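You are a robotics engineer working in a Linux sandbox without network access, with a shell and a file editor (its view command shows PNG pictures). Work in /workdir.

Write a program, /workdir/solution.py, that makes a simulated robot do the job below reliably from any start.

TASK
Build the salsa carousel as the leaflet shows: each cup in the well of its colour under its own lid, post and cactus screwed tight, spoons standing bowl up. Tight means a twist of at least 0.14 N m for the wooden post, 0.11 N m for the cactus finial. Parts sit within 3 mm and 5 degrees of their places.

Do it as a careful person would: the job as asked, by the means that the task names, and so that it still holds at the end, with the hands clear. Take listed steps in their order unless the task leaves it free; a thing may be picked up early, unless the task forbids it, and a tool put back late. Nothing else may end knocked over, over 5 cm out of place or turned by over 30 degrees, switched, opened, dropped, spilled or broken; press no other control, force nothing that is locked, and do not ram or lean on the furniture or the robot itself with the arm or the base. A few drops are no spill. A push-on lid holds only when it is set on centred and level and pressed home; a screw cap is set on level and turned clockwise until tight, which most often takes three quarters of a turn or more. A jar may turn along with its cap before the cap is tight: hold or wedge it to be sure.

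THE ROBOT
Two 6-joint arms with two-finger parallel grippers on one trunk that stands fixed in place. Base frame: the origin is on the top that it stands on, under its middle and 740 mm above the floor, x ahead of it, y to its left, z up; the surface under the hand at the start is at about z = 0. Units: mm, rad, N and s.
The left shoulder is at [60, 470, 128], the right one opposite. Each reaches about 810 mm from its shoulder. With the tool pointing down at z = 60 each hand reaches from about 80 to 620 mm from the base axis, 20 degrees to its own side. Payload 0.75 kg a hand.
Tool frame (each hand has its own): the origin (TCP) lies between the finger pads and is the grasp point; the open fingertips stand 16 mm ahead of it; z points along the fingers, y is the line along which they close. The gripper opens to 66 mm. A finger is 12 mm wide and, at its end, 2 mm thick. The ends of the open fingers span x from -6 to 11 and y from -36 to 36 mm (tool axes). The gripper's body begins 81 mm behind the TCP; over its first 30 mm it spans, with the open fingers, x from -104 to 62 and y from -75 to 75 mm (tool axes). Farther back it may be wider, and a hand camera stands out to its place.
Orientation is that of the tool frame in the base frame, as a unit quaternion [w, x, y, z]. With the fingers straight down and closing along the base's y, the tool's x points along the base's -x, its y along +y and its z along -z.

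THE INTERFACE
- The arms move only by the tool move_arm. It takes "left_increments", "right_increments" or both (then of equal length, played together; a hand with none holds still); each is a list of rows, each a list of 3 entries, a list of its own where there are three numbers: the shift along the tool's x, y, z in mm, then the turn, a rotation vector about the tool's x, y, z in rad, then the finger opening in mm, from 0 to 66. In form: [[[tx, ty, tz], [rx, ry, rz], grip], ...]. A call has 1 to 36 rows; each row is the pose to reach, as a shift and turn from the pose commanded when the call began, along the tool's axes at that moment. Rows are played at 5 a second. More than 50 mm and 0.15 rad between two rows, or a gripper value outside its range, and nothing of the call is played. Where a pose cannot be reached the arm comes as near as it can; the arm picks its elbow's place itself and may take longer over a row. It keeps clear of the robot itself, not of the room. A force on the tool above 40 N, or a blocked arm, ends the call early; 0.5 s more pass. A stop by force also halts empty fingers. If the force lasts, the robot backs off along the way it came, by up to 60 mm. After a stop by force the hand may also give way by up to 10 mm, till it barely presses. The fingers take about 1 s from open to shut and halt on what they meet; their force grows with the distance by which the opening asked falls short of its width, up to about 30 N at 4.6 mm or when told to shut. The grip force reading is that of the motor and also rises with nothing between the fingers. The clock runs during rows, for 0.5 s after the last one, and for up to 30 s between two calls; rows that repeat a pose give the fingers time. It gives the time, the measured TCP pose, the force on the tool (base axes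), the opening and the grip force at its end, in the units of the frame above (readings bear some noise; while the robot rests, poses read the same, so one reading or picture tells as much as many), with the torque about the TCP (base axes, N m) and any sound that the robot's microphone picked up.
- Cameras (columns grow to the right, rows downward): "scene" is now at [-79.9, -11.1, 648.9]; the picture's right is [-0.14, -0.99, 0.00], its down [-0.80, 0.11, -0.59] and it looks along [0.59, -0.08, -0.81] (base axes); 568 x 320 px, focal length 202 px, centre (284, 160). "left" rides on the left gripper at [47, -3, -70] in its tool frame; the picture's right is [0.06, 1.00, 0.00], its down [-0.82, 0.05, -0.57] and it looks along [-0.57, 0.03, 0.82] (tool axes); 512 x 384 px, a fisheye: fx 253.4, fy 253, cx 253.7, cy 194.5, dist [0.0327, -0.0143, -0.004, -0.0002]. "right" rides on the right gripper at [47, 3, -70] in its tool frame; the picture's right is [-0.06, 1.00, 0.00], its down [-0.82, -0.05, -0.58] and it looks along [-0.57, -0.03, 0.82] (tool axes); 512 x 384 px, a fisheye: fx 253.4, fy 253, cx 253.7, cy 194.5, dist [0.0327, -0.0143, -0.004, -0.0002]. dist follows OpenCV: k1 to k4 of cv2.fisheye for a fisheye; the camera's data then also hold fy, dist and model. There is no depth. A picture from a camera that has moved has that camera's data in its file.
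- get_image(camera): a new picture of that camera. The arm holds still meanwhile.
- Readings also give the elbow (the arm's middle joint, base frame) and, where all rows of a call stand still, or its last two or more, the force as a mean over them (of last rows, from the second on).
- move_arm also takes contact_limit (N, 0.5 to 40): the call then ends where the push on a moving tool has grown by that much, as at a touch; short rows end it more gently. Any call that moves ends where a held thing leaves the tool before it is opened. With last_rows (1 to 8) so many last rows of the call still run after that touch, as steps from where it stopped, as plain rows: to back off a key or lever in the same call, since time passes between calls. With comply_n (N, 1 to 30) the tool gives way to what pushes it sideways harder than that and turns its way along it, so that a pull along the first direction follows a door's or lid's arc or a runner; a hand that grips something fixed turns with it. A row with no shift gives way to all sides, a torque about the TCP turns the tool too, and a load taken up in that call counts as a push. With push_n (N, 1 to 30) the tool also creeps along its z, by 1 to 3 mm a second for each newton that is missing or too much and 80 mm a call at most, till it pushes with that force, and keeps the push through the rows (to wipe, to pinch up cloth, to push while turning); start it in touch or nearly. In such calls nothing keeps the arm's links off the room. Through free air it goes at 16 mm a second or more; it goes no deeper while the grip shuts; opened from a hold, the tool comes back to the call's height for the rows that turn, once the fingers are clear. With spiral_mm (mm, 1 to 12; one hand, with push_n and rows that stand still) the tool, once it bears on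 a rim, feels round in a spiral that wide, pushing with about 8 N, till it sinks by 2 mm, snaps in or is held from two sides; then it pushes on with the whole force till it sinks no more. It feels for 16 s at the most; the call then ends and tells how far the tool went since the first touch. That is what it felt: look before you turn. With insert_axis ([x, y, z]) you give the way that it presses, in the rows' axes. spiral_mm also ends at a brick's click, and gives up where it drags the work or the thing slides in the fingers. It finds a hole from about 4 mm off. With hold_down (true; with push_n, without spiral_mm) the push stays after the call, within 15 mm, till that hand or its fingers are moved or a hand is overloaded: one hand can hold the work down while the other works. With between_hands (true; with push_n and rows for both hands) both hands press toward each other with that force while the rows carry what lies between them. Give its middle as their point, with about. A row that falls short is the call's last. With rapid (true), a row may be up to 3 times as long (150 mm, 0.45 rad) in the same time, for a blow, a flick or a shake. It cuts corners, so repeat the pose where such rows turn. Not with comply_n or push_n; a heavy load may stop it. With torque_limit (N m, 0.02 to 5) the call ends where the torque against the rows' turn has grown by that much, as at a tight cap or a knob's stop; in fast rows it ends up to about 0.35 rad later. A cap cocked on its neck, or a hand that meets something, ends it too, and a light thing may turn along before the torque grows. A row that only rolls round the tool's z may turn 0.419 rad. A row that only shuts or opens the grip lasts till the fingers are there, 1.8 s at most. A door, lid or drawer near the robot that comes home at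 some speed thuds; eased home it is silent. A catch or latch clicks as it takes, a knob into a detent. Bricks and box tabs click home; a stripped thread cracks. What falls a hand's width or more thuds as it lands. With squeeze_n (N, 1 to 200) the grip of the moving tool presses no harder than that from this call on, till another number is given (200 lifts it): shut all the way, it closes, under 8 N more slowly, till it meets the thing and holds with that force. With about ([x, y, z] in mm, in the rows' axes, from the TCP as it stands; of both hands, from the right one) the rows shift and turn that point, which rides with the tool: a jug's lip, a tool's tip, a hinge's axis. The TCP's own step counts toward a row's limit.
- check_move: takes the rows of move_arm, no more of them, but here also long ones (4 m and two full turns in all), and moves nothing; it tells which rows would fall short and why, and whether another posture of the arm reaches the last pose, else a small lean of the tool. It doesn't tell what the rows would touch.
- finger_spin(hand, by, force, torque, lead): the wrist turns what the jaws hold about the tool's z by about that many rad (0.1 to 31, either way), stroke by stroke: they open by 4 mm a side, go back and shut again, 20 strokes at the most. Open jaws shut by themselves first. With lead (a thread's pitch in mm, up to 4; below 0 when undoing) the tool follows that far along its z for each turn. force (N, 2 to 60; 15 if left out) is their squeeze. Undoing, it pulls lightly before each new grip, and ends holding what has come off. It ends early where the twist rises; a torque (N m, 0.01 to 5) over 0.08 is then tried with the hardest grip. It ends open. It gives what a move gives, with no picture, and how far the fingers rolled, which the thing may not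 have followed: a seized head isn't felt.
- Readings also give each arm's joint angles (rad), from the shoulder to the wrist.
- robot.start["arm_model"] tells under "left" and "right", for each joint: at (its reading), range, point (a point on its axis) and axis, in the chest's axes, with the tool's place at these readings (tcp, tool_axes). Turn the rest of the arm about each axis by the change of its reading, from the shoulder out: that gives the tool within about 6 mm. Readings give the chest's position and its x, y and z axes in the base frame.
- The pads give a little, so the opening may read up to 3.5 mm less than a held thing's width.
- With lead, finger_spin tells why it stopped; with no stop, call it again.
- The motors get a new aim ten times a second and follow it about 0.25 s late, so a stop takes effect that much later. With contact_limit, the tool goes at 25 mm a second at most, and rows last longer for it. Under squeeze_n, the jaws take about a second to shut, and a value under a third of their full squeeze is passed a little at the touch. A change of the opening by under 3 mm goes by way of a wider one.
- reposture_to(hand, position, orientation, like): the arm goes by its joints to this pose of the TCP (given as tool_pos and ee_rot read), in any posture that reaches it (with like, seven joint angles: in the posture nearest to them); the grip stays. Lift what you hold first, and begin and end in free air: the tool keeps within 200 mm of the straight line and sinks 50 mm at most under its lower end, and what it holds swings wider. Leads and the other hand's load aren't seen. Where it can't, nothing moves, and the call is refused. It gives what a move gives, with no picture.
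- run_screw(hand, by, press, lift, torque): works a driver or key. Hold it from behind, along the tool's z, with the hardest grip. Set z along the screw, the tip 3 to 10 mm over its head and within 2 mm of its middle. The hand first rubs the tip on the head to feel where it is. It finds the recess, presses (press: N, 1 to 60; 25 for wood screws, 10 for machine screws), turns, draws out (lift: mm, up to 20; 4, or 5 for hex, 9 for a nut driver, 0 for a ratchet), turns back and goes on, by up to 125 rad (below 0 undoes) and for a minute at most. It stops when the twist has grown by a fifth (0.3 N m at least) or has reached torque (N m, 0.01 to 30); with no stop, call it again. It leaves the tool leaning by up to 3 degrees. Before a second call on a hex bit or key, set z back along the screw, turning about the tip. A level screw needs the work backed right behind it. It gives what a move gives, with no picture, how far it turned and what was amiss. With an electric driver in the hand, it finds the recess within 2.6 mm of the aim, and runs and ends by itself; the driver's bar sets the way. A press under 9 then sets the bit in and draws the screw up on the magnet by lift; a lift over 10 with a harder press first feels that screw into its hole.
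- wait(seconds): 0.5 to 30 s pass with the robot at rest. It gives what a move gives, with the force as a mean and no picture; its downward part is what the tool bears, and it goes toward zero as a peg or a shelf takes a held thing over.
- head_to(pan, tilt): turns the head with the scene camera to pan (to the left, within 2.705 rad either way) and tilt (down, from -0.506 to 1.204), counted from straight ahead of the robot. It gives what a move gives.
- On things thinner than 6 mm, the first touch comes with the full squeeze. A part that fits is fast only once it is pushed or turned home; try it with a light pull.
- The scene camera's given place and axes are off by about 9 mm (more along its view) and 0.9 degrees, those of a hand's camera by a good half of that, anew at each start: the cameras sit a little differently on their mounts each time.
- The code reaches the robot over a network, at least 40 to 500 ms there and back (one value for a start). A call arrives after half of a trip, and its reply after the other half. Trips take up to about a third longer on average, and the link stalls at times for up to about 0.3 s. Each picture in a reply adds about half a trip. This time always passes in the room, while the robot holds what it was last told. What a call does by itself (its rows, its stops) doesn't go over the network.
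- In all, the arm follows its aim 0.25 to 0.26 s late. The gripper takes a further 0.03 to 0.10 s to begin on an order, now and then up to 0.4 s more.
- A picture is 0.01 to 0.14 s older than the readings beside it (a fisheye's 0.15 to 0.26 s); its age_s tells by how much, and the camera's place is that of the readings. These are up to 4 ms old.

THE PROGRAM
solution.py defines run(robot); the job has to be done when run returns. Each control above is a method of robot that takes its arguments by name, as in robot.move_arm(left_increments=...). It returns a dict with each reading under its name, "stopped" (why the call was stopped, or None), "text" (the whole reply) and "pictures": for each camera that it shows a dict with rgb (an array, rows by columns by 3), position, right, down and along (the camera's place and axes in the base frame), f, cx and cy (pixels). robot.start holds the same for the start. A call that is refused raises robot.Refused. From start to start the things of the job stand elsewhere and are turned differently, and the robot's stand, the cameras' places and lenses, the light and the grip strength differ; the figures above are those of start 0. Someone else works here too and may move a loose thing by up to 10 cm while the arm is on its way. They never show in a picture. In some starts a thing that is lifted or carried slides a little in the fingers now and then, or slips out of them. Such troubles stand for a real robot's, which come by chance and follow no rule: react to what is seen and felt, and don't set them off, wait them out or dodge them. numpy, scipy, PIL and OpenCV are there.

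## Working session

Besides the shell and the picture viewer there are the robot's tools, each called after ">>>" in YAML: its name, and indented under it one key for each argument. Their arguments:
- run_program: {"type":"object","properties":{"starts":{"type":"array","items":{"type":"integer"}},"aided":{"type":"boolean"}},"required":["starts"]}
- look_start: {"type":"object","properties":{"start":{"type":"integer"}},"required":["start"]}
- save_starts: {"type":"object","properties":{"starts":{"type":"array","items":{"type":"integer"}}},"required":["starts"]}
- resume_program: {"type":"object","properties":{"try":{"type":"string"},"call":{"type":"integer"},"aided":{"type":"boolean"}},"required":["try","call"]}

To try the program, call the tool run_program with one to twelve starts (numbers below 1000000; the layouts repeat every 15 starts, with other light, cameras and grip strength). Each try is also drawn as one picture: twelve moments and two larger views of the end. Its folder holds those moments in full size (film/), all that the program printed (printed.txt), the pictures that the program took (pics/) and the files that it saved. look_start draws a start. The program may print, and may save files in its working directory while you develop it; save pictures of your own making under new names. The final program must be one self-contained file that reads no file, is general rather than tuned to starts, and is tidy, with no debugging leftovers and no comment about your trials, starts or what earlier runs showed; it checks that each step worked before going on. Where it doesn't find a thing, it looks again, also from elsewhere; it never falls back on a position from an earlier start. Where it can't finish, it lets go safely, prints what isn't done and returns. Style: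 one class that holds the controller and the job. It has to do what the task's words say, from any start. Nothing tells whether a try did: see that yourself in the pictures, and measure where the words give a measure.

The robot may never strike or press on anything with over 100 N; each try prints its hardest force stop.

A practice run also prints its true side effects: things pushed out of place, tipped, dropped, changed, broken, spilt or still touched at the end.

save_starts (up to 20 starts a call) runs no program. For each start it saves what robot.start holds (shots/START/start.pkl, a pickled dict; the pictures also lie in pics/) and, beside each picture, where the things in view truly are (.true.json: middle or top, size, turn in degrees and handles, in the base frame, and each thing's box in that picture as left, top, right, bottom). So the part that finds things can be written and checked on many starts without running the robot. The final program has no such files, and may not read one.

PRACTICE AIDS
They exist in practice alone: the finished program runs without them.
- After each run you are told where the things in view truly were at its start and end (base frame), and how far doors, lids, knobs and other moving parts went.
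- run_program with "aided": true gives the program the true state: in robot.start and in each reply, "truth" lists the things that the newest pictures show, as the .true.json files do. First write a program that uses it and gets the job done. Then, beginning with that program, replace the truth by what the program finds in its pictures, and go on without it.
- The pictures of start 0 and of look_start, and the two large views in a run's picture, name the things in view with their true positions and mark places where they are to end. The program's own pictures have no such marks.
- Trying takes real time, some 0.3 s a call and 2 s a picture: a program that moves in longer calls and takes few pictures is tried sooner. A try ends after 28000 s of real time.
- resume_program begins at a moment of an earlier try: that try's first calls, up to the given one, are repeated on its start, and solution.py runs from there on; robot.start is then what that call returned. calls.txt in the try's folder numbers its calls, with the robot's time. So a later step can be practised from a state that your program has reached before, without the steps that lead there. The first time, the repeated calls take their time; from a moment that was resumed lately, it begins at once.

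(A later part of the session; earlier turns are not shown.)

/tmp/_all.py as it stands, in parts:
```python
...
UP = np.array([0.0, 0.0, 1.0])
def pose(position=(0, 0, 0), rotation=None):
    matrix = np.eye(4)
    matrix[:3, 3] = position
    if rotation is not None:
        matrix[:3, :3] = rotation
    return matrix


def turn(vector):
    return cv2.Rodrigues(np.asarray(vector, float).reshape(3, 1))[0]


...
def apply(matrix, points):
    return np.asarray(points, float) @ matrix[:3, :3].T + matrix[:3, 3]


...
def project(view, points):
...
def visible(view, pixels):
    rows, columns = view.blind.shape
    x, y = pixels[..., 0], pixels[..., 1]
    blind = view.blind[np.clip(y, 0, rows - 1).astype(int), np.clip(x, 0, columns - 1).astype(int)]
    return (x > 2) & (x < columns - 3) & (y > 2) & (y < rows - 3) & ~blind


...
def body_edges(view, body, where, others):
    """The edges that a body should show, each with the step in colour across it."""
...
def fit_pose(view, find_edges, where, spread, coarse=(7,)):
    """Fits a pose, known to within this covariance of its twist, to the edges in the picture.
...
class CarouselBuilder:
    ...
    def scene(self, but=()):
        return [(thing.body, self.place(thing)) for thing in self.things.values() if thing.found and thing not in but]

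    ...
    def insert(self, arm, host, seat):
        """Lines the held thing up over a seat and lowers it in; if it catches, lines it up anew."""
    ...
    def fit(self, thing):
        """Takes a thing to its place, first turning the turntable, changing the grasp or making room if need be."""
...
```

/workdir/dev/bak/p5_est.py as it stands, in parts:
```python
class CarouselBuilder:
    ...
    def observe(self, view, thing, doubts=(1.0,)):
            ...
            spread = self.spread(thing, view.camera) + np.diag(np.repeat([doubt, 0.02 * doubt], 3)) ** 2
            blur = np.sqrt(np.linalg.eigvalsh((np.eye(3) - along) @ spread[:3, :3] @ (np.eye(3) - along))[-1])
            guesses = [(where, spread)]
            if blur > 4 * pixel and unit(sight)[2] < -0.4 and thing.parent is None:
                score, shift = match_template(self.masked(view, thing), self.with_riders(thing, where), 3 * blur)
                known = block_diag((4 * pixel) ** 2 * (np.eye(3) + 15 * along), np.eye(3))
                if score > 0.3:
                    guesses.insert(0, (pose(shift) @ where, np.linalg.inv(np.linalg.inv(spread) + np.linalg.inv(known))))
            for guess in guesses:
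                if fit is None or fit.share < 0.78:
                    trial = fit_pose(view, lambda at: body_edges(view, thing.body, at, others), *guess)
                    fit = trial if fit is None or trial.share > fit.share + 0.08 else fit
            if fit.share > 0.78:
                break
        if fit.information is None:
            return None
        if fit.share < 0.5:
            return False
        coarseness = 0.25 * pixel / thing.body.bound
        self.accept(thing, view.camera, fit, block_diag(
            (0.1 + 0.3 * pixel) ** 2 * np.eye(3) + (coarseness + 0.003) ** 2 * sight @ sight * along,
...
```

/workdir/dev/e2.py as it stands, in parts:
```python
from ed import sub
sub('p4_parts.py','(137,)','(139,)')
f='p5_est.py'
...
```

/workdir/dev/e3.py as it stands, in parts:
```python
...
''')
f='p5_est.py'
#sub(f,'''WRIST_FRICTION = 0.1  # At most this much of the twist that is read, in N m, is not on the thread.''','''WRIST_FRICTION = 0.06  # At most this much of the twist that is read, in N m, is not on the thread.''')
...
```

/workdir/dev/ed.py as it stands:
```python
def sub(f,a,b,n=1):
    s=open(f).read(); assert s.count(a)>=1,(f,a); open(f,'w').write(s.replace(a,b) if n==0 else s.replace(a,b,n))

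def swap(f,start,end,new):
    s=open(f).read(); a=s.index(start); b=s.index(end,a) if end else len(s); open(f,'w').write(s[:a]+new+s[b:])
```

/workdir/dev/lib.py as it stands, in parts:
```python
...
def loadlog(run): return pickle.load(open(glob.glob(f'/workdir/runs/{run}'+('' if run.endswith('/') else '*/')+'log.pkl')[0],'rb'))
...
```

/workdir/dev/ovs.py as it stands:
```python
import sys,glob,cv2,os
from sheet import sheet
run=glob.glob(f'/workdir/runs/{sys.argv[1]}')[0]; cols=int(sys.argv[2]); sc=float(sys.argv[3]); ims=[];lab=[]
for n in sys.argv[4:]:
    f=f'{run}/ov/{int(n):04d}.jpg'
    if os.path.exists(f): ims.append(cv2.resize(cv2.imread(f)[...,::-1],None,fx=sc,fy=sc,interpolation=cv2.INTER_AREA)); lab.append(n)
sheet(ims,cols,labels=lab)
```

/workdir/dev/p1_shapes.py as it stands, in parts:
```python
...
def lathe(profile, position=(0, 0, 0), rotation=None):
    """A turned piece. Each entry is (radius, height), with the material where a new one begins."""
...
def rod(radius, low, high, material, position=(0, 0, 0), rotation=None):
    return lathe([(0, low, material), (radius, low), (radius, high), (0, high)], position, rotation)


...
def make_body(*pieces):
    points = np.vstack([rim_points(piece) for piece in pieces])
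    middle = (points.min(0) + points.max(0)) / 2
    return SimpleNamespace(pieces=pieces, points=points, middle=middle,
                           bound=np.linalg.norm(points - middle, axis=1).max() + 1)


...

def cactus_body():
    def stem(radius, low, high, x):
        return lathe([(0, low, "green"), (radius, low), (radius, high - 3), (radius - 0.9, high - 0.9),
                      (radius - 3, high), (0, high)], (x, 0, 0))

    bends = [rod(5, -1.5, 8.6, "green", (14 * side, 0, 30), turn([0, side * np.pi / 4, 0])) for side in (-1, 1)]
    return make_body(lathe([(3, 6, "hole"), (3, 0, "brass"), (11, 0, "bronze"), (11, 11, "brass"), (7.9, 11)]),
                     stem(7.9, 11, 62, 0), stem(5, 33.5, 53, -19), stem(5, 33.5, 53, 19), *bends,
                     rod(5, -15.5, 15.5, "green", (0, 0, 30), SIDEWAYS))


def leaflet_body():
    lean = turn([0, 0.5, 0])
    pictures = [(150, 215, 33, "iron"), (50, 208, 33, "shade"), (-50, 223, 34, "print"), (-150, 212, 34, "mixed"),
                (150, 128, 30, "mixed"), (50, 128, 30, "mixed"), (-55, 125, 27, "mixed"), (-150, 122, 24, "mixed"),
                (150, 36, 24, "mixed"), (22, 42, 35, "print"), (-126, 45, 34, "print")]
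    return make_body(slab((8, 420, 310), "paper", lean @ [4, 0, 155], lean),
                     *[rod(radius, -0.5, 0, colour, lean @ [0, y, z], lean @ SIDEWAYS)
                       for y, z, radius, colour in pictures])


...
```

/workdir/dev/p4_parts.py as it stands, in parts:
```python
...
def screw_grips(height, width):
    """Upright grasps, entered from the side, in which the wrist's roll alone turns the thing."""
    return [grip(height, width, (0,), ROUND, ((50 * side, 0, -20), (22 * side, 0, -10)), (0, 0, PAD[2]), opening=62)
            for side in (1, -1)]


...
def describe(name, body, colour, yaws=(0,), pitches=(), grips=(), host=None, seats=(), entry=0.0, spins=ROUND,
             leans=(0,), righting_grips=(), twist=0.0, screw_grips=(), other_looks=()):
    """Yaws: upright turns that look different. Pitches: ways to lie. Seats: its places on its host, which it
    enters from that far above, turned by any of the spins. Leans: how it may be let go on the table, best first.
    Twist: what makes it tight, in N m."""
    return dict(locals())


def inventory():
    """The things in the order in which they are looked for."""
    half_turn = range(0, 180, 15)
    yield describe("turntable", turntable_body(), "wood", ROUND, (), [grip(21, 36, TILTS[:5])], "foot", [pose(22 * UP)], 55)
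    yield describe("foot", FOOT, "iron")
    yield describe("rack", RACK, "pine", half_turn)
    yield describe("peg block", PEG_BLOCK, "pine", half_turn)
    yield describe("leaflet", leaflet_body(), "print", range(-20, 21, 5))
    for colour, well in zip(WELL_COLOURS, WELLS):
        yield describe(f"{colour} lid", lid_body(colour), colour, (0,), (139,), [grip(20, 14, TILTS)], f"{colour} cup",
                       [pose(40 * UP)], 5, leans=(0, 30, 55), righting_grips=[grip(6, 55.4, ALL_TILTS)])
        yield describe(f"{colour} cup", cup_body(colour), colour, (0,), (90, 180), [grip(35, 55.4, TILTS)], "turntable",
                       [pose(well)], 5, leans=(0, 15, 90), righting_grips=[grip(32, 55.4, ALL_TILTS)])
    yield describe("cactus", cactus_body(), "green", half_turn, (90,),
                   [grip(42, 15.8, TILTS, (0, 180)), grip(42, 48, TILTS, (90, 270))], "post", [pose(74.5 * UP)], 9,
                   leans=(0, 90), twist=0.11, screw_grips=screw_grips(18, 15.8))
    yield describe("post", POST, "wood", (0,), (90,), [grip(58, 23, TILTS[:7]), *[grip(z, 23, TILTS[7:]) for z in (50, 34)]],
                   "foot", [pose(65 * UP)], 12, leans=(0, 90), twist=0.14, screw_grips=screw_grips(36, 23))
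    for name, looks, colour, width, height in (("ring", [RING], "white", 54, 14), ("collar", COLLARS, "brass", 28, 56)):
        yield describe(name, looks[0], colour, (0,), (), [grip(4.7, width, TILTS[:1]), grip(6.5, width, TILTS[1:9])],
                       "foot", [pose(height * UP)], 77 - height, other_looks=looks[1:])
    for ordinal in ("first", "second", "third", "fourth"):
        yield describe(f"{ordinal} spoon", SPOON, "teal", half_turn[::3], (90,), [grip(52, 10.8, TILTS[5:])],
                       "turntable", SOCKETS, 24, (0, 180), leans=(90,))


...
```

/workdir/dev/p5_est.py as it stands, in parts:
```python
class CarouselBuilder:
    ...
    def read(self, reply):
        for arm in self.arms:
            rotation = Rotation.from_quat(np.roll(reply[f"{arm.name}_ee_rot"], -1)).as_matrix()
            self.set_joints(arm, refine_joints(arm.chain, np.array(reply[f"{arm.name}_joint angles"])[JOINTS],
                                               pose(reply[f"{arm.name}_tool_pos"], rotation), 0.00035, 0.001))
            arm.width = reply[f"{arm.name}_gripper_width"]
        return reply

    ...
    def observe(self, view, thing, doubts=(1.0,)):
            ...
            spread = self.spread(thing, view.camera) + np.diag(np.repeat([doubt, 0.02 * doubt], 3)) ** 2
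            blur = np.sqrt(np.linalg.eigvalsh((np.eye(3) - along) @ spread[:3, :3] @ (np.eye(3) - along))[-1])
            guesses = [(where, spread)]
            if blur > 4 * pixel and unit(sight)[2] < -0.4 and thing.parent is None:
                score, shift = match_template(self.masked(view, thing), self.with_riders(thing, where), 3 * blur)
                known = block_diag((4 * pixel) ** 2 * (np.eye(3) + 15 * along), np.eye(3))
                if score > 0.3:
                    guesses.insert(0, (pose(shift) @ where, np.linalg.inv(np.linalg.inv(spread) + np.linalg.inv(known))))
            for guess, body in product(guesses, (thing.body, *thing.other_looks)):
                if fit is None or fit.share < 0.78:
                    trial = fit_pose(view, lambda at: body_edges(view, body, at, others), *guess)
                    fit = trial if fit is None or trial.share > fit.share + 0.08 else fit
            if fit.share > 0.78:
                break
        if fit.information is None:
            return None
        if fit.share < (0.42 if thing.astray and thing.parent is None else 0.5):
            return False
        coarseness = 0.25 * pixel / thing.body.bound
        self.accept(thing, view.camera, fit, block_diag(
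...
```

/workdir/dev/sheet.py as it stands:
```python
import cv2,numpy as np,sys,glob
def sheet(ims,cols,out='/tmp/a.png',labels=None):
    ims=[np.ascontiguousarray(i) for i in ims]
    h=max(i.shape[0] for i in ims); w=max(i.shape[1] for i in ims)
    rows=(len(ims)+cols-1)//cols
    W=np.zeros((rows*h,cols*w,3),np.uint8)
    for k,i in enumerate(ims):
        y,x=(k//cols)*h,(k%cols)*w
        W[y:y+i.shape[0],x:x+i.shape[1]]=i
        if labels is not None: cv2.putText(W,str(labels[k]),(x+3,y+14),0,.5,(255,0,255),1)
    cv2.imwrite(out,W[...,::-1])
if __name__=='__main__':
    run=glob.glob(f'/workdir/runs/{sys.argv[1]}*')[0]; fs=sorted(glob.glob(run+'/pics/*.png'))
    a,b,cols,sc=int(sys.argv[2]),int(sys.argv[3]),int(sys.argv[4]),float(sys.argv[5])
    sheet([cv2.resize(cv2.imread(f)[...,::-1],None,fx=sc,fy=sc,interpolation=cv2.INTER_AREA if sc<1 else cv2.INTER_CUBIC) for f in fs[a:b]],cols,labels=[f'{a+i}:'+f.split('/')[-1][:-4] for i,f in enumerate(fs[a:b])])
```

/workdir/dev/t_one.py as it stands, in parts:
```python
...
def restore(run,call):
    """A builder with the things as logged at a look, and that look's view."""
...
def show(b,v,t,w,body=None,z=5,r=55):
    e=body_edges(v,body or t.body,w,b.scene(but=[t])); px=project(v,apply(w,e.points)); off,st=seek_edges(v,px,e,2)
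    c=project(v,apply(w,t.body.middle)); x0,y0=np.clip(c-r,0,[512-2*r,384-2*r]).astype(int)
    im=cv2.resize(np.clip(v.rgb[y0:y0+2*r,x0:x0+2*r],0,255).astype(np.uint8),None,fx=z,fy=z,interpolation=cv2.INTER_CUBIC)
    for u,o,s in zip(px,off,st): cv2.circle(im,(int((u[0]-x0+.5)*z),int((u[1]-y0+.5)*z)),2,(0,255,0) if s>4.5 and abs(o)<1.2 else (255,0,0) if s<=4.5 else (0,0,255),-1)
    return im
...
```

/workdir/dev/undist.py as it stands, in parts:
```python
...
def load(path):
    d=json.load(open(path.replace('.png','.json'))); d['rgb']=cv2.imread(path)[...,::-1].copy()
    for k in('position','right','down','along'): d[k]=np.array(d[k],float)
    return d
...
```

```bash
cd /workdir/dev; cat t_cactus.py; cat ed.py; cat build.py; cat devwrap.py
```

```text
from shape import *
def cactus(p,flip):
    lo,hi,tl,th,x,r,bend,top=p
    def stem(radius, low, high, x): return lathe([(0, low, "green"), (radius, low), (radius, high - 2), (radius - 0.6, high - 0.6), (radius - 2, high), (0, high)], (x, 0, 0))
    ps=[lathe([(3, 6, "hole"), (3, 0, "brass"), (11, 0, "bronze"), (11, 11, "brass"), (7.9, 11)]),stem(7.9,11,top,0)]
    for side,z,t in ((flip,lo,tl),(-flip,hi,th)):
        ps+=[stem(r,z+bend-1.5,t,side*x),rod(r,-1.5,bend*1.414+1.5,'green',((x-bend)*side,0,z),turn([0,side*np.pi/4,0])),rod(r,0,x-bend+1.5,'green',(0,0,z),turn([0,side*np.pi/2,0]))]
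    return make_body(*ps)
obs=[o for o in collect(['012_start19/'],'cactus',200) if o.n in (535,537,540,542,544,546,805,807,839,769,757,748,816) or 560<o.n<680 and o.n%3==0]
print([o.n for o in obs])
def score(o,body,refit=True):
    f=fit_pose(o.view,lambda at: body_edges(o.view,body,at,o.others),o.pose,np.diag([.4,.4,.4,.01,.01,.03])**2)
    e=body_edges(o.view,body,f.pose,o.others); off,st=seek_edges(o.view,project(o.view,apply(f.pose,e.points)),e,2.5)
    return np.mean(np.clip(st/3-1,0,1)*np.exp(-.5*(off/.8)**2)),f.pose
p=np.array([27,32.3,49.3,54.5,19,4.7,5,62.])
for o in obs:
    best=max(((*score(SimpleNamespace(**{**o.__dict__,'pose':o.first@spin(d)}),cactus(p,fl)),fl) for fl in (1,-1) for d in (-20,-10,0,10,20)),key=lambda x:x[0]); o.pose,o.flip=best[1:]
def total(p):
    B={f:cactus(p,f) for f in (1,-1)}; r=[score(o,B[o.flip]) for o in obs]; return np.mean([x[0] for x in r]),r
for it in range(3):
    for k in range(8):
        d=np.eye(8)[k]*(.25 if k==5 else .7); s=[total(p+j*d) for j in (-1,0,1)]; v=[x[0] for x in s]; c=v[0]-2*v[1]+v[2]
        p=p+d*(np.clip((v[0]-v[2])/(2*c),-1,1) if c<0 else np.sign(v[2]-v[0]))
        for o,x in zip(obs,s[1][1]): o.pose=x[1]
    print(it,round(v[1],3),p,flush=True)
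def sub(f,a,b,n=1):
    s=open(f).read(); assert s.count(a)>=1,(f,a); open(f,'w').write(s.replace(a,b) if n==0 else s.replace(a,b,n))

def swap(f,start,end,new):
    s=open(f).read(); a=s.index(start); b=s.index(end,a) if end else len(s); open(f,'w').write(s[:a]+new+s[b:])
import glob,sys,os
d=os.path.dirname(os.path.abspath(__file__))
src=''.join(open(f).read() for f in sorted(glob.glob(d+'/p[0-9]_*.py')))
if len(sys.argv)>1 and sys.argv[1]!='final':
    resume=None
    if len(sys.argv)>2: resume=glob.glob(f'/workdir/runs/{sys.argv[2]}*/ck_{int(sys.argv[3]):04d}.pkl')[0]
    src+=open(d+'/devwrap.py').read()+f'RESUME = {resume!r}\n'+open(f'{d}/{sys.argv[1]}.py').read()
compile(src,'solution.py','exec'); open('/workdir/solution.py','w').write(src); print(len(src.split('\n')),'lines')


# ======== DEV ONLY ========
import pickle, time, os, traceback, json
np.set_printoptions(precision=1, suppress=True, linewidth=200)
TRUE = {'turntable': 'wooden turntable', 'foot': 'carousel foot', 'ring': 'glide ring', 'collar': 'brass collar', 'post': 'wooden post', 'cactus': 'cactus finial'}
for c in WELL_COLOURS: TRUE[c + ' cup'] = c + ' salsa cup'; TRUE[c + ' lid'] = c + ' cup lid'
DEG = np.array([1, 1, 1, 57.3, 57.3, 57.3])
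class Spy:
    def __init__(s, robot, n=0):
        s.robot, s.start, s.Refused, s.n, s.log, s.truth, s.f, s.reply = robot, robot.start, robot.Refused, n, [], {}, open('dev.txt', 'w', 1), None
    def say(s, *a): print(f'[{s.n}]', *a, file=s.f)
    def __getattr__(s, name):
        def call(**k):
            s.n += 1
            try: r = getattr(s.robot, name)(**k)
            except s.Refused as e: s.say('REFUSED', name, e); raise
            s.log.append((s.n, name, k, {a: ({c: {x: y for x, y in p.items() if x != 'rgb'} for c, p in b.items()} if a == 'pictures' else b) for a, b in r.items()}))
            if name != 'get_image': s.reply = r
            t = r.get('truth')
            if t is not None: s.truth = {x['name']: x for x in (t['things'] if isinstance(t, dict) else t)}
            extra = [l for l in r['text'].split('\n') if not l.startswith(('t:', 'left_', 'right_', 'chest', 'head', 'left joints', 'right joints'))]
            if name != 'get_image' and (extra or r['stopped']): s.say('TEXT', name, r['stopped'], extra)
            return r
        return call
def overlay(b, view, z=1.5):
    im = cv2.resize(np.clip(view.rgb, 0, 255).astype(np.uint8), None, fx=z, fy=z, interpolation=cv2.INTER_CUBIC)
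    bl = cv2.resize(view.blind.astype(np.uint8), im.shape[1::-1], interpolation=cv2.INTER_NEAREST) > 0; im[bl, 2] = im[bl, 2] // 2 + 60
    view.pose = b.place(view.camera)
    for t in b.things.values():
        if not t.found or (t.seen is None and view.dist is not None): continue
        w = b.place(t); e = body_edges(view, t.body, w, b.scene(but=[t])); col = {True: (0, 255, 0), False: (255, 0, 0), None: (255, 0, 255)}[t.seen]
        for u in project(view, apply(w, e.points)): cv2.circle(im, (int(((u[0] + .5) * z - .5) * 16), int(((u[1] + .5) * z - .5) * 16)), 10, col, -1, cv2.LINE_AA, 4)
    return im
class Dev(CarouselBuilder):
    def say(s, *a): s.robot.say(*a)
    def accept(s, node, camera, fit, floor):
        m = twist_between(s.place(node), fit.pose); r = super().accept(node, camera, fit, floor)
        s.notes = getattr(s, 'notes', []) + [f'{node.name}:{fit.share:.2f}/{np.linalg.norm(m[:3]):.1f}/{np.linalg.norm(m[3:])*57:.1f}' + (f'!{r:.0f}' if r > 12 else '')]
        return r
    def look(s, arm, *wanted):
        s.notes = []; r = super().look(arm, *wanted)
        os.makedirs('ov', exist_ok=True); cv2.imwrite(f'ov/{s.robot.n:04d}.jpg', overlay(s, arm.view)[..., ::-1])
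        s.robot.log.append((s.robot.n, 'look', arm.name, dict(tool=arm.relative, width=arm.width, camera=s.place(arm.camera), held=arm.held and arm.held.name, things={n: (s.place(t), t.seen) for n, t in s.things.items() if t.found})))
        tr = ''
        for t in wanted:
            x = s.robot.truth.get(TRUE.get(t.name))
            if x: tr += f" {t.name} err {apply(s.place(t), t.body.middle) - x['centre']} tilt {x['tilt']}/{np.degrees(np.arccos(min(1,s.place(t)[2,2]))):.1f}"
        tr += ' yaws ' + str([s.robot.truth.get(TRUE[n], {}).get('yaw') for n in ('foot', 'turntable', 'post', 'cactus')])
        s.say('look', arm.name, [t.name for t in wanted], r, ' '.join(s.notes), 'FAIL:' + ','.join(n for n, t in s.things.items() if t.seen is False), tr)
        return r
    def play(s, arm, path, opening=None, rests=1, free=True, **o):
        q0, s0 = arm.joints, arm.sense; r = super().play(arm, path, opening, rests, free, **o)
        goal = path[-1] if len(path) else q0
        m = twist_between(forward(arm.chain, goal, arm.error)[0], arm.relative) * DEG
        s.robot.log.append((s.robot.n, 'play', arm.name, dict(q0=q0, s0=s0, goal=goal, q=arm.joints, cmd=arm.command, sense=arm.sense, free=free, held=arm.held and arm.held.name, n=len(path))))
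        s.say('  play', arm.name[0], len(path), 'at', arm.relative[:3, 3], 'miss', m, 'w', arm.width, 'F', np.array(r[arm.name + '_force']), 'Tz', r[arm.name + '_wrist_torque'][2], '' if free else 'contact', 'j5', round(np.degrees(arm.joints[5]), 1), round(np.degrees(arm.command[5]), 1))
        return r
    def best_grasp(s, thing, *a):
        t = time.process_time(); p = super().best_grasp(thing, *a)
        s.say('PLAN', thing.name, p and (p.arm.name, round(float(p.cost), 1), round(np.degrees(np.arccos(min(1, -p.grasp[2, 2]))))), 'cpu', round(time.process_time() - t, 1)); return p
    def lower(s, arm, host, seat):
        r = super().lower(arm, host, seat); o = s.offset(arm.held, host, seat); s.say('LOWERED', arm.held.name, o[0], round(np.degrees(o[1]), 1)); return r
    def sits(s, thing, seat):
        r = super().sits(thing, seat); o = s.offset(thing, s.things[thing.host], seat); abs(o[0]).max() < 20 and s.say('SITS', thing.name, r, o[0], round(np.degrees(o[1]), 1)); return r
    def search(s, view, thing, *a, **k):
        r = super().search(view, thing, *a, **k); s.say('search', view.camera.name, thing.name, r, s.place(thing)[:3, 3], round(s.place(thing)[2, 2], 1))
        return r
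    def survey(s):
        super().survey(); os.makedirs('ov', exist_ok=True); cv2.imwrite(f'ov/{s.robot.n:04d}.jpg', overlay(s, s.photograph())[..., ::-1])
    def persist(s, step):
        def logged():
            if s.setbacks >= 5: raise KeyError('dev: enough setbacks')
            try: return step()
            except (RuntimeError, ValueError, cv2.error, s.robot.Refused) as e: s.say('SETBACK', repr(e), ' < '.join(f.name for f in traceback.extract_tb(e.__traceback__)[::-1][:6])); raise
        r = super().persist(logged); s.checkpoint('left ' + str(len(s.undone())))
        if STOP(s): raise KeyError('dev: stop')
        return r
    def prepare(s):
        if RESUME is None: super().prepare()
    def inspect(s): s.say('INSPECT'); return super().inspect()
    def make_room(s, t): s.say('MAKE ROOM', t.name); return super().make_room(t)
    def lose(s, t): s.say('LOSE', t.name); return super().lose(t)
    def recover(s):
        try: return super().recover()
        except (RuntimeError, s.robot.Refused) as e: s.say('SETBACK in recover', e, ' < '.join(f.name for f in traceback.extract_tb(e.__traceback__)[::-1][:5])); raise
    def stroke(s, a, d, t): r = super().stroke(a, d, t); s.say('STROKE', round(d), r); return r
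    def settle(s, t, seat): o = s.offset(t, s.things[t.host], seat); s.say('SETTLE', t.name, o[0], round(np.degrees(o[1]), 1)); return super().settle(t, seat)
    def crank(s, d): s.say('CRANK', round(d)); return super().crank(d)
    def set_aside(s, t, g=None): s.say('ASIDE', t.name); return super().set_aside(t, g)
    def checkpoint(s, label):
        d = {k: v for k, v in s.__dict__.items() if k != 'robot'}
        for a in s.arms: a.view = None
        pickle.dump(d, open(f'ck_{s.robot.n:04d}.pkl', 'wb')); s.say('CHECKPOINT', label, 't', s.robot.reply and s.robot.reply['t'], 'cpu', round(time.process_time()), 'wall', round(time.time() - T0))
T0 = time.time(); STOP = lambda b: False
def dev_start(robot, resume=None):
    if resume is None: return Dev(Spy(robot))
    b = Dev.__new__(Dev); b.__dict__.update(pickle.load(open(resume, 'rb'))); b.robot = Spy(robot, int(resume[-8:-4]))
    fresh = {d['name']: d for d in inventory()}; b.__dict__.setdefault('unchecked', False)
    for n, t in b.things.items():
        if t.seat is not None: t.seat = min(fresh[n]['seats'], key=lambda x: abs(x - t.seat).sum())
        t.__dict__.update(fresh[n]); t.__dict__.setdefault('astray', False)
    return b
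def run(robot):
    global RESUME
    if robot.start['t'] < 1: RESUME = None
    b = dev_start(robot, RESUME)
    try: b.build()
    except Exception: b.say(traceback.format_exc()); print(traceback.format_exc()[-200:])
    finally: pickle.dump(b.robot.log, open('log.pkl', 'wb'))
```

```bash
cd /workdir/dev; cat mock.py; cat mock2.py; cat t_one.py
```

```text
"""Dry run of the planning on the surveyed layouts, with a flawless robot."""
from lib import *
import traceback,io,contextlib
LAY=pickle.load(open('/workdir/dev/layouts.pkl','rb')); ST=pickle.load(open('/workdir/shots/1/start.pkl','rb'))
class Mock(CarouselBuilder):
    def __init__(s,lay):
        super().__init__(SimpleNamespace(start=ST,Refused=KeyError)); s.notes=[]; s.rows=0
        for n,t in s.things.items():
            if t in s.spoons: s.put(t,s.things['rack'],RACK_HOLES[s.spoons.index(t)],np.zeros(6))
            else: s.put(t,None,lay[n],np.zeros(6))
            t.confirmed=True
        for a in s.arms: a.joints=a.expected=a.command=s.parking(a); a.relative=forward(a.chain,a.joints)[0]
    def play(s,arm,path,opening=None,rests=1,free=True,**o):
        if opening is not None: arm.opening=min(opening,66); arm.width=arm.opening or arm.family.width
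        s.rows+=len(path)+rests+2.5
        if len(path):
            assert abs(np.diff([arm.joints,*path],axis=0)).max()<.6,'jump'
            arm.joints=arm.expected=path[-1]; arm.relative=forward(arm.chain,arm.joints)[0]
        return {'stopped':None}
    def look(s,arm,*w):
        for t in w: t.seen=t.confirmed=True
        return True
    def tie(s,*a): pass
    def attach(s,n,p): w=s.place(n); n.parent,n.relative=p,inverse(s.place(p))@w
    def relax(s,arm): pass
    def lower(s,arm,host,seat): s.slide(arm,s.over(arm,host,seat,0),step=3); return 0
    def pick(s,p): s.notes.append(f"{p.thing.name.replace(' ','')[:2]+p.thing.name[-3:]}:{p.arm.name[0]}{np.degrees(np.arccos(min(1,-p.grasp[2,2]))):.0f}/{p.cost:.1f}"); super().pick(p)
    def crank(s,d): s.notes.append(f'CRANK{d:.0f}'); super().crank(d)
    def set_aside(s,t,g=None): s.notes.append('ASIDE' if g else 'CLEAR'); return super().set_aside(t,g)
    def plan_sweep(s,t,f,m):
        p=super().plan_sweep(t,f,m); s.notes.append('('+(f"{t.name[:4]} {p.arm.name[0]}{np.degrees(np.arccos(min(1,-p.grasp[2,2]))):.0f}/{p.cost:.1f}" if p else 'none')+')'); return p
    def persist(s,step,*a):
        def logged(*a):
            try: return step(*a)
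            except RuntimeError as e: s.notes.append('!!'+'<'.join(f.name for f in traceback.extract_tb(e.__traceback__)[::-1][:4])); raise
        return super().persist(logged,*a)
    def tighten(s,t):
        p=s.plan_sweep(t,t.screw_grips,[spin(-d,s.place(t)[:3,3]) for d in range(30,181,30)])
        if p is None: raise RuntimeError('no screw grasp')
        s.reach_for(p); s.withdraw(p.arm); t.tight=True
def dry(k,lay,hook=None):
    b=Mock(lay); t0=time.time(); out=io.StringIO()
    try:
        with contextlib.redirect_stdout(out):
            while b.undone() or b.unchecked:
                if not b.persist(b.advance): raise RuntimeError
                if hook and hook(b): break
        r='OK'
    except RuntimeError as e: r='FAILED'
    except Exception: r=traceback.format_exc()
    print(k,r,round(time.time()-t0),'s cpu',round(b.rows/5),'s;',' '.join(b.notes),sorted(set(out.getvalue().split('\n')[:-1])),flush=True); return b
if __name__=='__main__':
    for k in map(int,sys.argv[1:]): dry(k,LAY[k])
"""Mock runs from real surveys, and with fallen things."""
from mock import *
import __main__
def lay_from(ck):
    d=pickle.load(open(ck,'rb')); pl=lambda n: np.eye(4) if n is None else pl(n.parent)@n.relative
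    return {n:pl(t) for n,t in d['things'].items()}
def fallen_case(k,name,seed):
    rng=np.random.default_rng(seed); b=Mock(LAY[k]); t=b.things[name]; order=b.undone()
    b.choose_site()
    for o in order[:order.index(t)]:
        seat=[s for s in o.seats if not any(s is x.seat for x in order)][0]; b.put(o,b.things[o.host],seat,np.zeros(6)); o.seat=seat; o.tight=True; o.confirmed=True
    b.things['foot'].marker=b.things['turntable']; solids=make_solids([*b.scene([t]),*b.stands()]); a,c=b.middle(t),b.place(b.things['foot'])[:3,3]
    opts=[x for x in stances(t,True) if lean_of(x)>1]; opts+=[x for x in opts if lean_of(x)>170]*8
    while True:
        p=(a+rng.uniform()*(c-a)+rng.normal(0,50,3))*[1,1,0]; w=pose(p)@opts[rng.integers(len(opts))]
        if distances(solids,apply(w,t.body.points)).min()>0 and np.linalg.norm(p-c)>105+t.body.bound*.3 and on_table(p): break
    b.put(t,None,w,np.zeros(6)); t.astray=True; b.notes=[]; t0=time.time(); out=io.StringIO(); t.tight=True
    with contextlib.redirect_stdout(out):
        try: ok=b.persist(lambda: b.fit(t) if b.setbacks<2 else 1/0)
        except ZeroDivisionError: ok=False
    print(k,name,seed,p.round(),round(lean_of(w)),'gap',round(distances(solids,apply(w,t.body.points)).min()),'OK' if ok else 'FAILED',round(time.time()-t0),'s',' '.join(b.notes)[:300],sorted(set(out.getvalue().split('\n')[:-1])),flush=True); return b
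if __name__=='__main__':
    if sys.argv[1]=='ck': dry(0,lay_from(sys.argv[2]))
    else:
        for seed in range(int(sys.argv[1]),int(sys.argv[2])): fallen_case(seed%15,['red lid','blue cup','third spoon','post','cactus','green lid','yellow cup'][seed%7],seed)
from lib import *
ST=pickle.load(open('/workdir/shots/1/start.pkl','rb'))
def restore(run,call):
    """A builder with the things as logged at a look, and that look's view."""
    L=loadlog(run); e=[e for e in L if e[1]=='look' and e[0]==call][0]; d=e[3]
    p=loadrgb([x for x in pictures(run) if x[0]==call][0][2]); b=CarouselBuilder(SimpleNamespace(start=ST))
    for n,(w,s) in d['things'].items(): b.put(b.things[n],None,w,[2,2,1,.02,.02,.02])
    v=make_view(p); v.pose=d['camera']; v.camera=b.add_node('cam',b.neck,d['camera'],np.zeros(6))
    for h in FINGER_HULLS:
        for f in on_fingers(h,d['width']): blind_out(v,apply(d['tool'],f),3)
    develop(v); return b,v
def show(b,v,t,w,body=None,z=5,r=55):
    e=body_edges(v,body or t.body,w,b.scene(but=[t])); px=project(v,apply(w,e.points)); off,st=seek_edges(v,px,e,2)
    c=project(v,apply(w,t.body.middle)); x0,y0=np.clip(c-r,0,[512-2*r,384-2*r]).astype(int)
    im=cv2.resize(np.clip(v.rgb[y0:y0+2*r,x0:x0+2*r],0,255).astype(np.uint8),None,fx=z,fy=z,interpolation=cv2.INTER_CUBIC)
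    for u,o,s in zip(px,off,st): cv2.circle(im,(int((u[0]-x0+.5)*z),int((u[1]-y0+.5)*z)),2,(0,255,0) if s>4.5 and abs(o)<1.2 else (255,0,0) if s<=4.5 else (0,0,255),-1)
    return im
if __name__=='__main__':
    ims=[]
    for a in sys.argv[1:]:
        run,call,name=a.split(':'); b,v=restore(run+'/',int(call)); t=b.things[name]; w=b.place(t); ims.append(show(b,v,t,w))
        f=fit_pose(v,lambda at: body_edges(v,t.body,at,b.scene(but=[t])),w,np.diag([5,5,3,.12,.12,.2])**2); print(a,f.share,twist_between(w,f.pose)); ims.append(show(b,v,t,f.pose))
    sheet(ims,4)
```

```bash
cd /workdir/dev; cp p*.py bak/; cat > /tmp/e.py <<'EOF'
from ed import *
swap('p1_shapes.py','def cactus_body():','def leaflet_body():','''def cactus_body(high_side):
    """The arm on one side is a little higher than the other; a side of zero gives the mean of both."""
    def stem(radius, low, high, x):
        return lathe([(0, low, "green"), (radius, low), (radius, high - 2), (radius - 0.6, high - 0.6),
                      (radius - 2, high), (0, high)], (x, 0, 0))

    pieces = [lathe([(3, 6, "hole"), (3, 0, "brass"), (11, 0, "bronze"), (11, 11, "brass"), (7.9, 11)]),
              stem(7.9, 11, 61.2, 0)]
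    for side in (-1, 1):
        elbow, tip = 29.5 + 3 * side * high_side, 52.6 + 2.6 * side * high_side
        pieces += [rod(5, 0, 14.8, "green", elbow * UP, turn([0, side * np.pi / 2, 0])),
                   rod(5, -1.5, 9.6, "green", (13.3 * side, 0, elbow), turn([0, side * np.pi / 4, 0])),
                   stem(5, elbow + 4.2, tip, 19 * side)]
    return make_body(*pieces)


''')
sub('p4_parts.py','screw_grips=(), other_looks=()):','screw_grips=(), looks=()):')
sub('p4_parts.py','''    Twist: what makes it tight, in N m."""
''','''    Twist: what makes it tight, in N m. Looks: the bodies that it may show, if not just its own."""
    looks = looks or [body]
''')
sub('p4_parts.py','cactus_body(), "green"','cactus_body(0), "green"')
sub('p4_parts.py','screw_grips=screw_grips(18, 15.8))','screw_grips=screw_grips(18, 15.8), looks=[cactus_body(1), cactus_body(-1)])')
sub('p4_parts.py','other_looks=looks[1:])','looks=looks)')
sub('p5_est.py','''            for guess, body in product(guesses, (thing.body, *thing.other_looks)):
                if fit is None or fit.share < 0.78:
                    trial = fit_pose(view, lambda at: body_edges(view, body, at, others), *guess)
''','''            for guess in guesses:
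                if fit is None or fit.share < 0.78:
                    trial = max((fit_pose(view, lambda at: body_edges(view, body, at, others), *guess)
                                 for body in thing.looks), key=lambda each: each.share)
''')
EOF
python3 - <<'EOF'
import sys; sys.path.insert(0,'/workdir/dev'); exec(open('/tmp/e.py').read())
EOF
cat lib.py; cat shape.py | head -40; grep -n "cactus" ../runs/013_start13/dev.txt | head -20 | cut -c1-250
```

```text
import os,pickle,glob,time,json,sys
os.environ.setdefault('OMP_NUM_THREADS','1'); os.environ.setdefault('OPENBLAS_NUM_THREADS','1')
_d=os.path.dirname(os.path.abspath(__file__))
def source(): return ''.join(open(f).read() for f in sorted(glob.glob(_d+'/p[0-9]_*.py')))
open('/tmp/_all.py','w').write(source())
exec(compile(source(),'/tmp/_all.py','exec'))
from sheet import sheet
np.set_printoptions(precision=2,suppress=True,linewidth=200)
def Rq(q): return Rotation.from_quat([q[1],q[2],q[3],q[0]]).as_matrix()
def loadlog(run): return pickle.load(open(glob.glob(f'/workdir/runs/{run}'+('' if run.endswith('/') else '*/')+'log.pkl')[0],'rb'))
TRUE={'turntable':'wooden turntable','foot':'carousel foot','ring':'glide ring','collar':'brass collar'}
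for c in WELL_COLOURS: TRUE[c+' cup']=c+' salsa cup'; TRUE[c+' lid']=c+' cup lid'
def overlay(b,view,z=1.5):
    im=cv2.resize(np.clip(view.rgb,0,255).astype(np.uint8),None,fx=z,fy=z,interpolation=cv2.INTER_CUBIC)
    bl=cv2.resize(view.blind.astype(np.uint8),im.shape[1::-1],interpolation=cv2.INTER_NEAREST)>0; im[bl]=im[bl]//2+np.array([0,0,60],np.uint8)
    view.pose=b.place(view.camera)
    for t in b.things.values():
        if not t.found: continue
        w=b.place(t); e=body_edges(view,t.body,w,b.scene(but=[t])); col={True:(0,255,0),False:(255,0,0),None:(255,0,255)}[getattr(t,'seen',None)]
        for u in project(view,apply(w,e.points)): cv2.circle(im,(int(((u[0]+.5)*z-.5)*16),int(((u[1]+.5)*z-.5)*16)),12,col,-1,cv2.LINE_AA,4)
    return im
def rundir(run): return glob.glob(f'/workdir/runs/{run}'+('' if run.endswith('/') else '*/'))[0]
def pictures(run):
    """(call, camera, picture, last readings) of a dev run."""
    L=loadlog(run); fs=[f for f in sorted(glob.glob(rundir(run)+'pics/*.png'),key=lambda f:int(os.path.basename(f).split('_')[0])) if not os.path.basename(f).startswith('000')]; out=[]; last=None
    fs=fs[len(fs)-sum(e[1]=='get_image' for e in L):]
    for e in L:
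        if e[1]=='get_image':
            c=e[2]['camera']; p=dict(e[3]['pictures'][c]); f=fs[len(out)]; assert c in f; p['file']=f; out.append((e[0],c,p,last))
        elif e[1] in('move_arm','head_to','wait','finger_spin'): last=e[3]
    return out
def loadrgb(p): p=dict(p); p['rgb']=cv2.imread(p['file'])[...,::-1].copy(); return p
"""Refines the outline of a body's turned pieces over logged looks."""
from lib import *
def looks(run):
    P={n:p for n,c,p,l in pictures(run)}
    return [(e[0],P[e[0]],e[3]) for e in loadlog(run) if e[1]=='look' and e[0] in P]
BODY={d['name']:d['body'] for d in inventory()}
def mkview(p,d):
    v=make_view(loadrgb(p)); v.pose=d['camera']
    for hull in FINGER_HULLS:
        for f in on_fingers(hull,d['width']): blind_out(v,apply(d['tool'],f),3)
    develop(v); return v
def collect(runs,match,maxd=220,mind=0):
    out=[]
    for run in runs:
        for n,p,d in looks(run):
            v=None
            for name,(w,seen) in d['things'].items():
                dist=np.linalg.norm(apply(w,BODY[name].middle)-d['camera'][:3,3])
                if match in name and seen and mind<dist<maxd:
                    v=v or mkview(p,d); out.append(SimpleNamespace(run=run,n=n,name=name,view=v,pose=w,first=w,held=d['held']==name,dist=dist,others=[(BODY[k],x[0]) for k,x in d['things'].items() if k!=name]))
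    return out
def refine(obs,bodies,free,rounds=6,sig=1.5):
    """free: list of groups; a group is a list of (piece, vertex, axis) that move together."""
    theta=np.zeros(len(free))
    for it in range(rounds):
        H=np.eye(len(free))/sig**2; g=-theta/sig**2; keep=[]; sh=[]
        for o in obs:
            body=bodies(o.name); e=body_edges(o.view,body,o.pose,o.others)
            if len(e.points)<20: continue
            px,J=pixel_jacobian(o.view,apply(o.pose,e.points),o.pose[:3,3]); J=np.einsum('na,nak->nk',e.normals,J)
            reach=4 if it<3 else 2.5
            off,st=seek_edges(o.view,px,e,reach); sc=reach/3
            w=np.clip(st/3-1,0,1)/(1+(off/sc)**2)/4; o.share=np.mean((st>4.5)&(abs(off)<1.2)); sh.append(o.share)
            K=np.zeros((len(px),len(free)))
            for pi,piece in enumerate(body.pieces):
                if piece.outline is None: continue
                loc=apply(inverse(piece.pose),e.points); rz=np.c_[np.hypot(loc[:,0],loc[:,1]),loc[:,2]]; out=unit(loc*[1,1,0]); Rm=(o.pose@piece.pose)[:3,:3]
                dirs=[(J[:,:3]*(out@Rm.T)).sum(1),J[:,:3]@Rm[:,2]]; done=np.zeros(len(px),bool)
                for k,(a,b) in enumerate(zip(piece.outline[:-1],piece.outline[1:])):
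                    t=np.clip((rz-a)@(b-a)/((b-a)@(b-a)),0,1); on=(np.linalg.norm(a+t[:,None]*(b-a)-rz,axis=1)<1e-3)&~done; done|=on
20:[12] search scene cactus False [0. 0. 0.] 1.0
25:[12] search scene cactus True [368.6 571.7  11. ] 0.0
29:[15] look left ['turntable'] True turntable:0.95/32.2/2.9 peg block:1.00/3.1/0.7 foot:0.91/1.9/0.8 cactus:0.54/4.5/7.8 FAIL:  turntable err [-18.8   2.5  -0. ] tilt 0/0.0 yaws [118.0, -173.0, None, None]
45:[31] look left ['collar'] True peg block:1.00/2.2/0.5 collar:0.74/2.9/0.1 FAIL:cactus  collar err [-13.9   2.5  -0. ] tilt 0/0.0 yaws [118.0, -173.0, None, None]
```

```bash
cd /workdir/dev; grep -n "cactus" ../runs/013_start0/dev.txt | head -20 | cut -c1-250; ls ../runs/013_start0 ../runs/013_start13 | head -40; python3 - <<'EOF'
import json,glob
for k in (0,13,5):
    for f in glob.glob(f'/workdir/shots/{k}/pics/*scene*.true.json'):
        t=json.load(open(f)); t=t['things'] if isinstance(t,dict) else t
        for x in t:
            if 'cactus' in x['name'] or 'post' in x['name']: print(k,x)
EOF
```

```text
20:[12] search scene cactus True [376.4 220.6  11. ] 0.0
27:[15] look left ['turntable'] True turntable:0.93/16.4/2.5 foot:0.89/0.8/0.2 cactus:1.00/2.3/7.5 collar:0.58/2.2/0.3 FAIL:  turntable err [-6.9  1.7 -0. ] tilt 0/0.0 yaws [97.0, 99.0, None, None]
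../runs/013_start0:
calls.txt
ck_0013.pkl
ck_0301.pkl
dev.txt
film
film.png
log.pkl
ov
pics
printed.txt
solution.py

../runs/013_start13:
calls.txt
ck_0013.pkl
ck_0031.pkl
dev.txt
film
film.png
log.pkl
ov
pics
printed.txt
solution.py
```

```bash
cd /workdir/dev; ls ../shots | head -30; ls ../shots/13/* | head; cat > /tmp/t.py <<'EOF'
import sys; sys.path.insert(0,'/workdir/dev')
from t_one import *
ims=[]
for run in ('013_start0/','013_start13/'):
    for e in loadlog(run):
        if e[1]=='look' and 'cactus' in e[3]['things']:
            w,s=e[3]['things']['cactus']; d=np.linalg.norm(w[:3,3]-e[3]['camera'][:3,3])
            if d<330:
                b,v=restore(run,e[0]); t=b.things['cactus']
                if visible(v,project(v,apply(w,t.body.points))).mean()<.7: continue
                fs=[fit_pose(v,lambda at: body_edges(v,body,at,b.scene(but=[t])),w,np.diag([5,5,3,.25,.25,.2])**2) for body in t.looks]
                k=int(fs[1].share>fs[0].share); f=fs[k]
                print(run,e[0],round(d),s,[round(x.share,2) for x in fs],'roll',np.degrees(np.arcsin(f.pose[2,0])).round(),'pitch',np.degrees(np.arcsin(f.pose[2,2])).round(),'z',f.pose[2,3].round(1),'low',apply(f.pose,t.looks[k].points)[:,2].min().round(1))
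                if len(ims)<12: ims.append(show(b,v,t,f.pose,t.looks[k],z=4,r=45))
sheet(ims,4)
EOF
python3 /tmp/t.py | head -50
```

```text
0
1
10
11
12
13
14
2
3
4
5
6
7
8
9
../shots/13/start.pkl

../shots/13/pics:
000_left.json
000_left.png
000_left.true.json
000_right.json
000_right.png
000_right.true.json
000_scene.json
013_start0/ 21 321 None [np.float64(0.77), np.float64(0.96)] roll -10.0 pitch -5.0 z 10.8 low -1.9
013_start13/ 31 229 False [np.float64(0.39), np.float64(0.57)] roll -18.0 pitch -5.0 z 7.4 low -7.5
```

View /tmp/a.png

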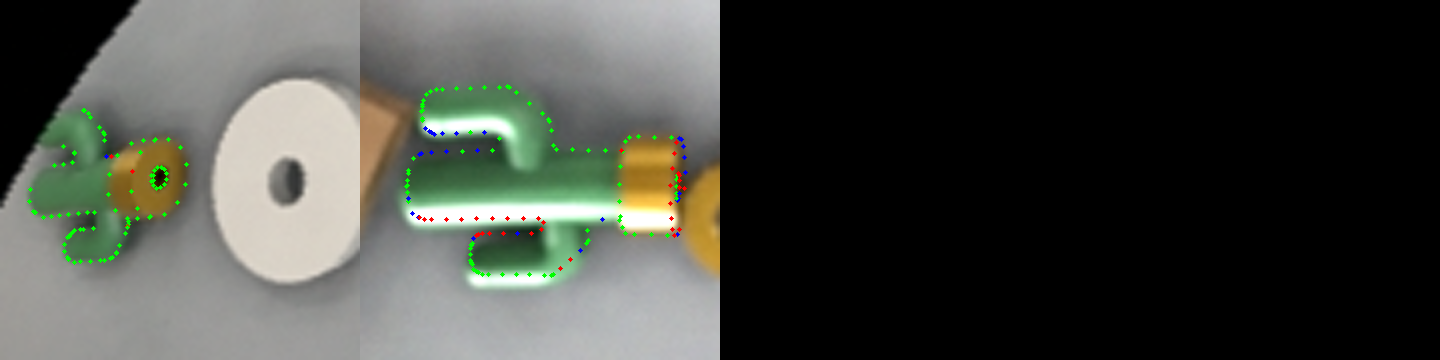

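```bash
cd /workdir/dev; ls ../runs/013_start13/ov; python3 ovs.py 013_start13 2 1.0 15 21 27 31 2>&1 | tail -2; sed -n 26,60p ../runs/013_start13/dev.txt | grep -v play | cut -c1-260
```

```text
0012.jpg
0015.jpg
0018.jpg
0020.jpg
0022.jpg
0024.jpg
0027.jpg
0029.jpg
0031.jpg
[12] search scene ring True [532.4 346.2   0. ] 1.0
[13] CHECKPOINT prepared t 31.7 cpu 35 wall 94
[15] look left ['turntable'] True turntable:0.95/32.2/2.9 peg block:1.00/3.1/0.7 foot:0.91/1.9/0.8 cactus:0.54/4.5/7.8 FAIL:  turntable err [-18.8   2.5  -0. ] tilt 0/0.0 yaws [118.0, -173.0, None, None]
[18] look right ['rack'] True rack:0.78/21.6/3.5 second spoon:1.00/0.4/0.4 first spoon:1.00/0.4/0.5 third spoon:1.00/0.8/0.5 fourth spoon:1.00/0.9/1.0 green lid:1.00/3.4/0.8 blue lid:1.00/0.8/0.2 FAIL:  yaws [118.0, -173.0, None, None]
[20] look right ['yellow lid'] True first spoon:1.00/2.3/0.2 green cup:0.78/3.7/0.2 yellow lid:1.00/3.0/0.2 FAIL:  yellow lid err [-9.9  3.2  0. ] tilt 0/0.0 yaws [118.0, -173.0, None, None]
[22] look right ['yellow cup'] True yellow cup:1.00/2.7/0.1 red lid:1.00/1.5/0.4 FAIL:  yellow cup err [-11.4  -0.    0. ] tilt 0/0.0 yaws [118.0, -173.0, None, None]
[24] look right ['blue cup'] True blue cup:1.00/3.5/0.4 FAIL:  blue cup err [-8.7  1.   0. ] tilt 0/0.0 yaws [118.0, -173.0, None, None]
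[27] look left ['red cup'] True red cup:1.00/5.6/0.8 FAIL:  red cup err [-13.4   3.1   0. ] tilt 0/0.0 yaws [118.0, -173.0, None, None]
[29] look left ['post'] True post:0.88/4.3/0.4 ring:0.67/2.6/0.2 FAIL:  yaws [118.0, -173.0, None, None]
[31] look left ['collar'] True peg block:1.00/2.2/0.5 collar:0.74/2.9/0.1 FAIL:cactus  collar err [-13.9   2.5  -0. ] tilt 0/0.0 yaws [118.0, -173.0, None, None]
[31] CHECKPOINT toured t 98.2 cpu 44 wall 151
[31] PLAN ring None cpu 0.5
[31] ASIDE ring
[31] PLAN ring None cpu 0.5
[31] PLAN ring None cpu 0.5
[31] PLAN ring None cpu 0.7
[31] PLAN ring None cpu 0.5
[31] PLAN ring None cpu 0.7
[31] PLAN ring None cpu 0.7
[31] PLAN ring None cpu 0.5
[31] PLAN ring None cpu 0.6
[31] PLAN ring None cpu 0.5
[31] PLAN ring None cpu 0.7
[31] SETBACK there is no way to take the ring on set_aside < set_aside < fit < advance < logged
[31] PLAN ring None cpu 0.7
```

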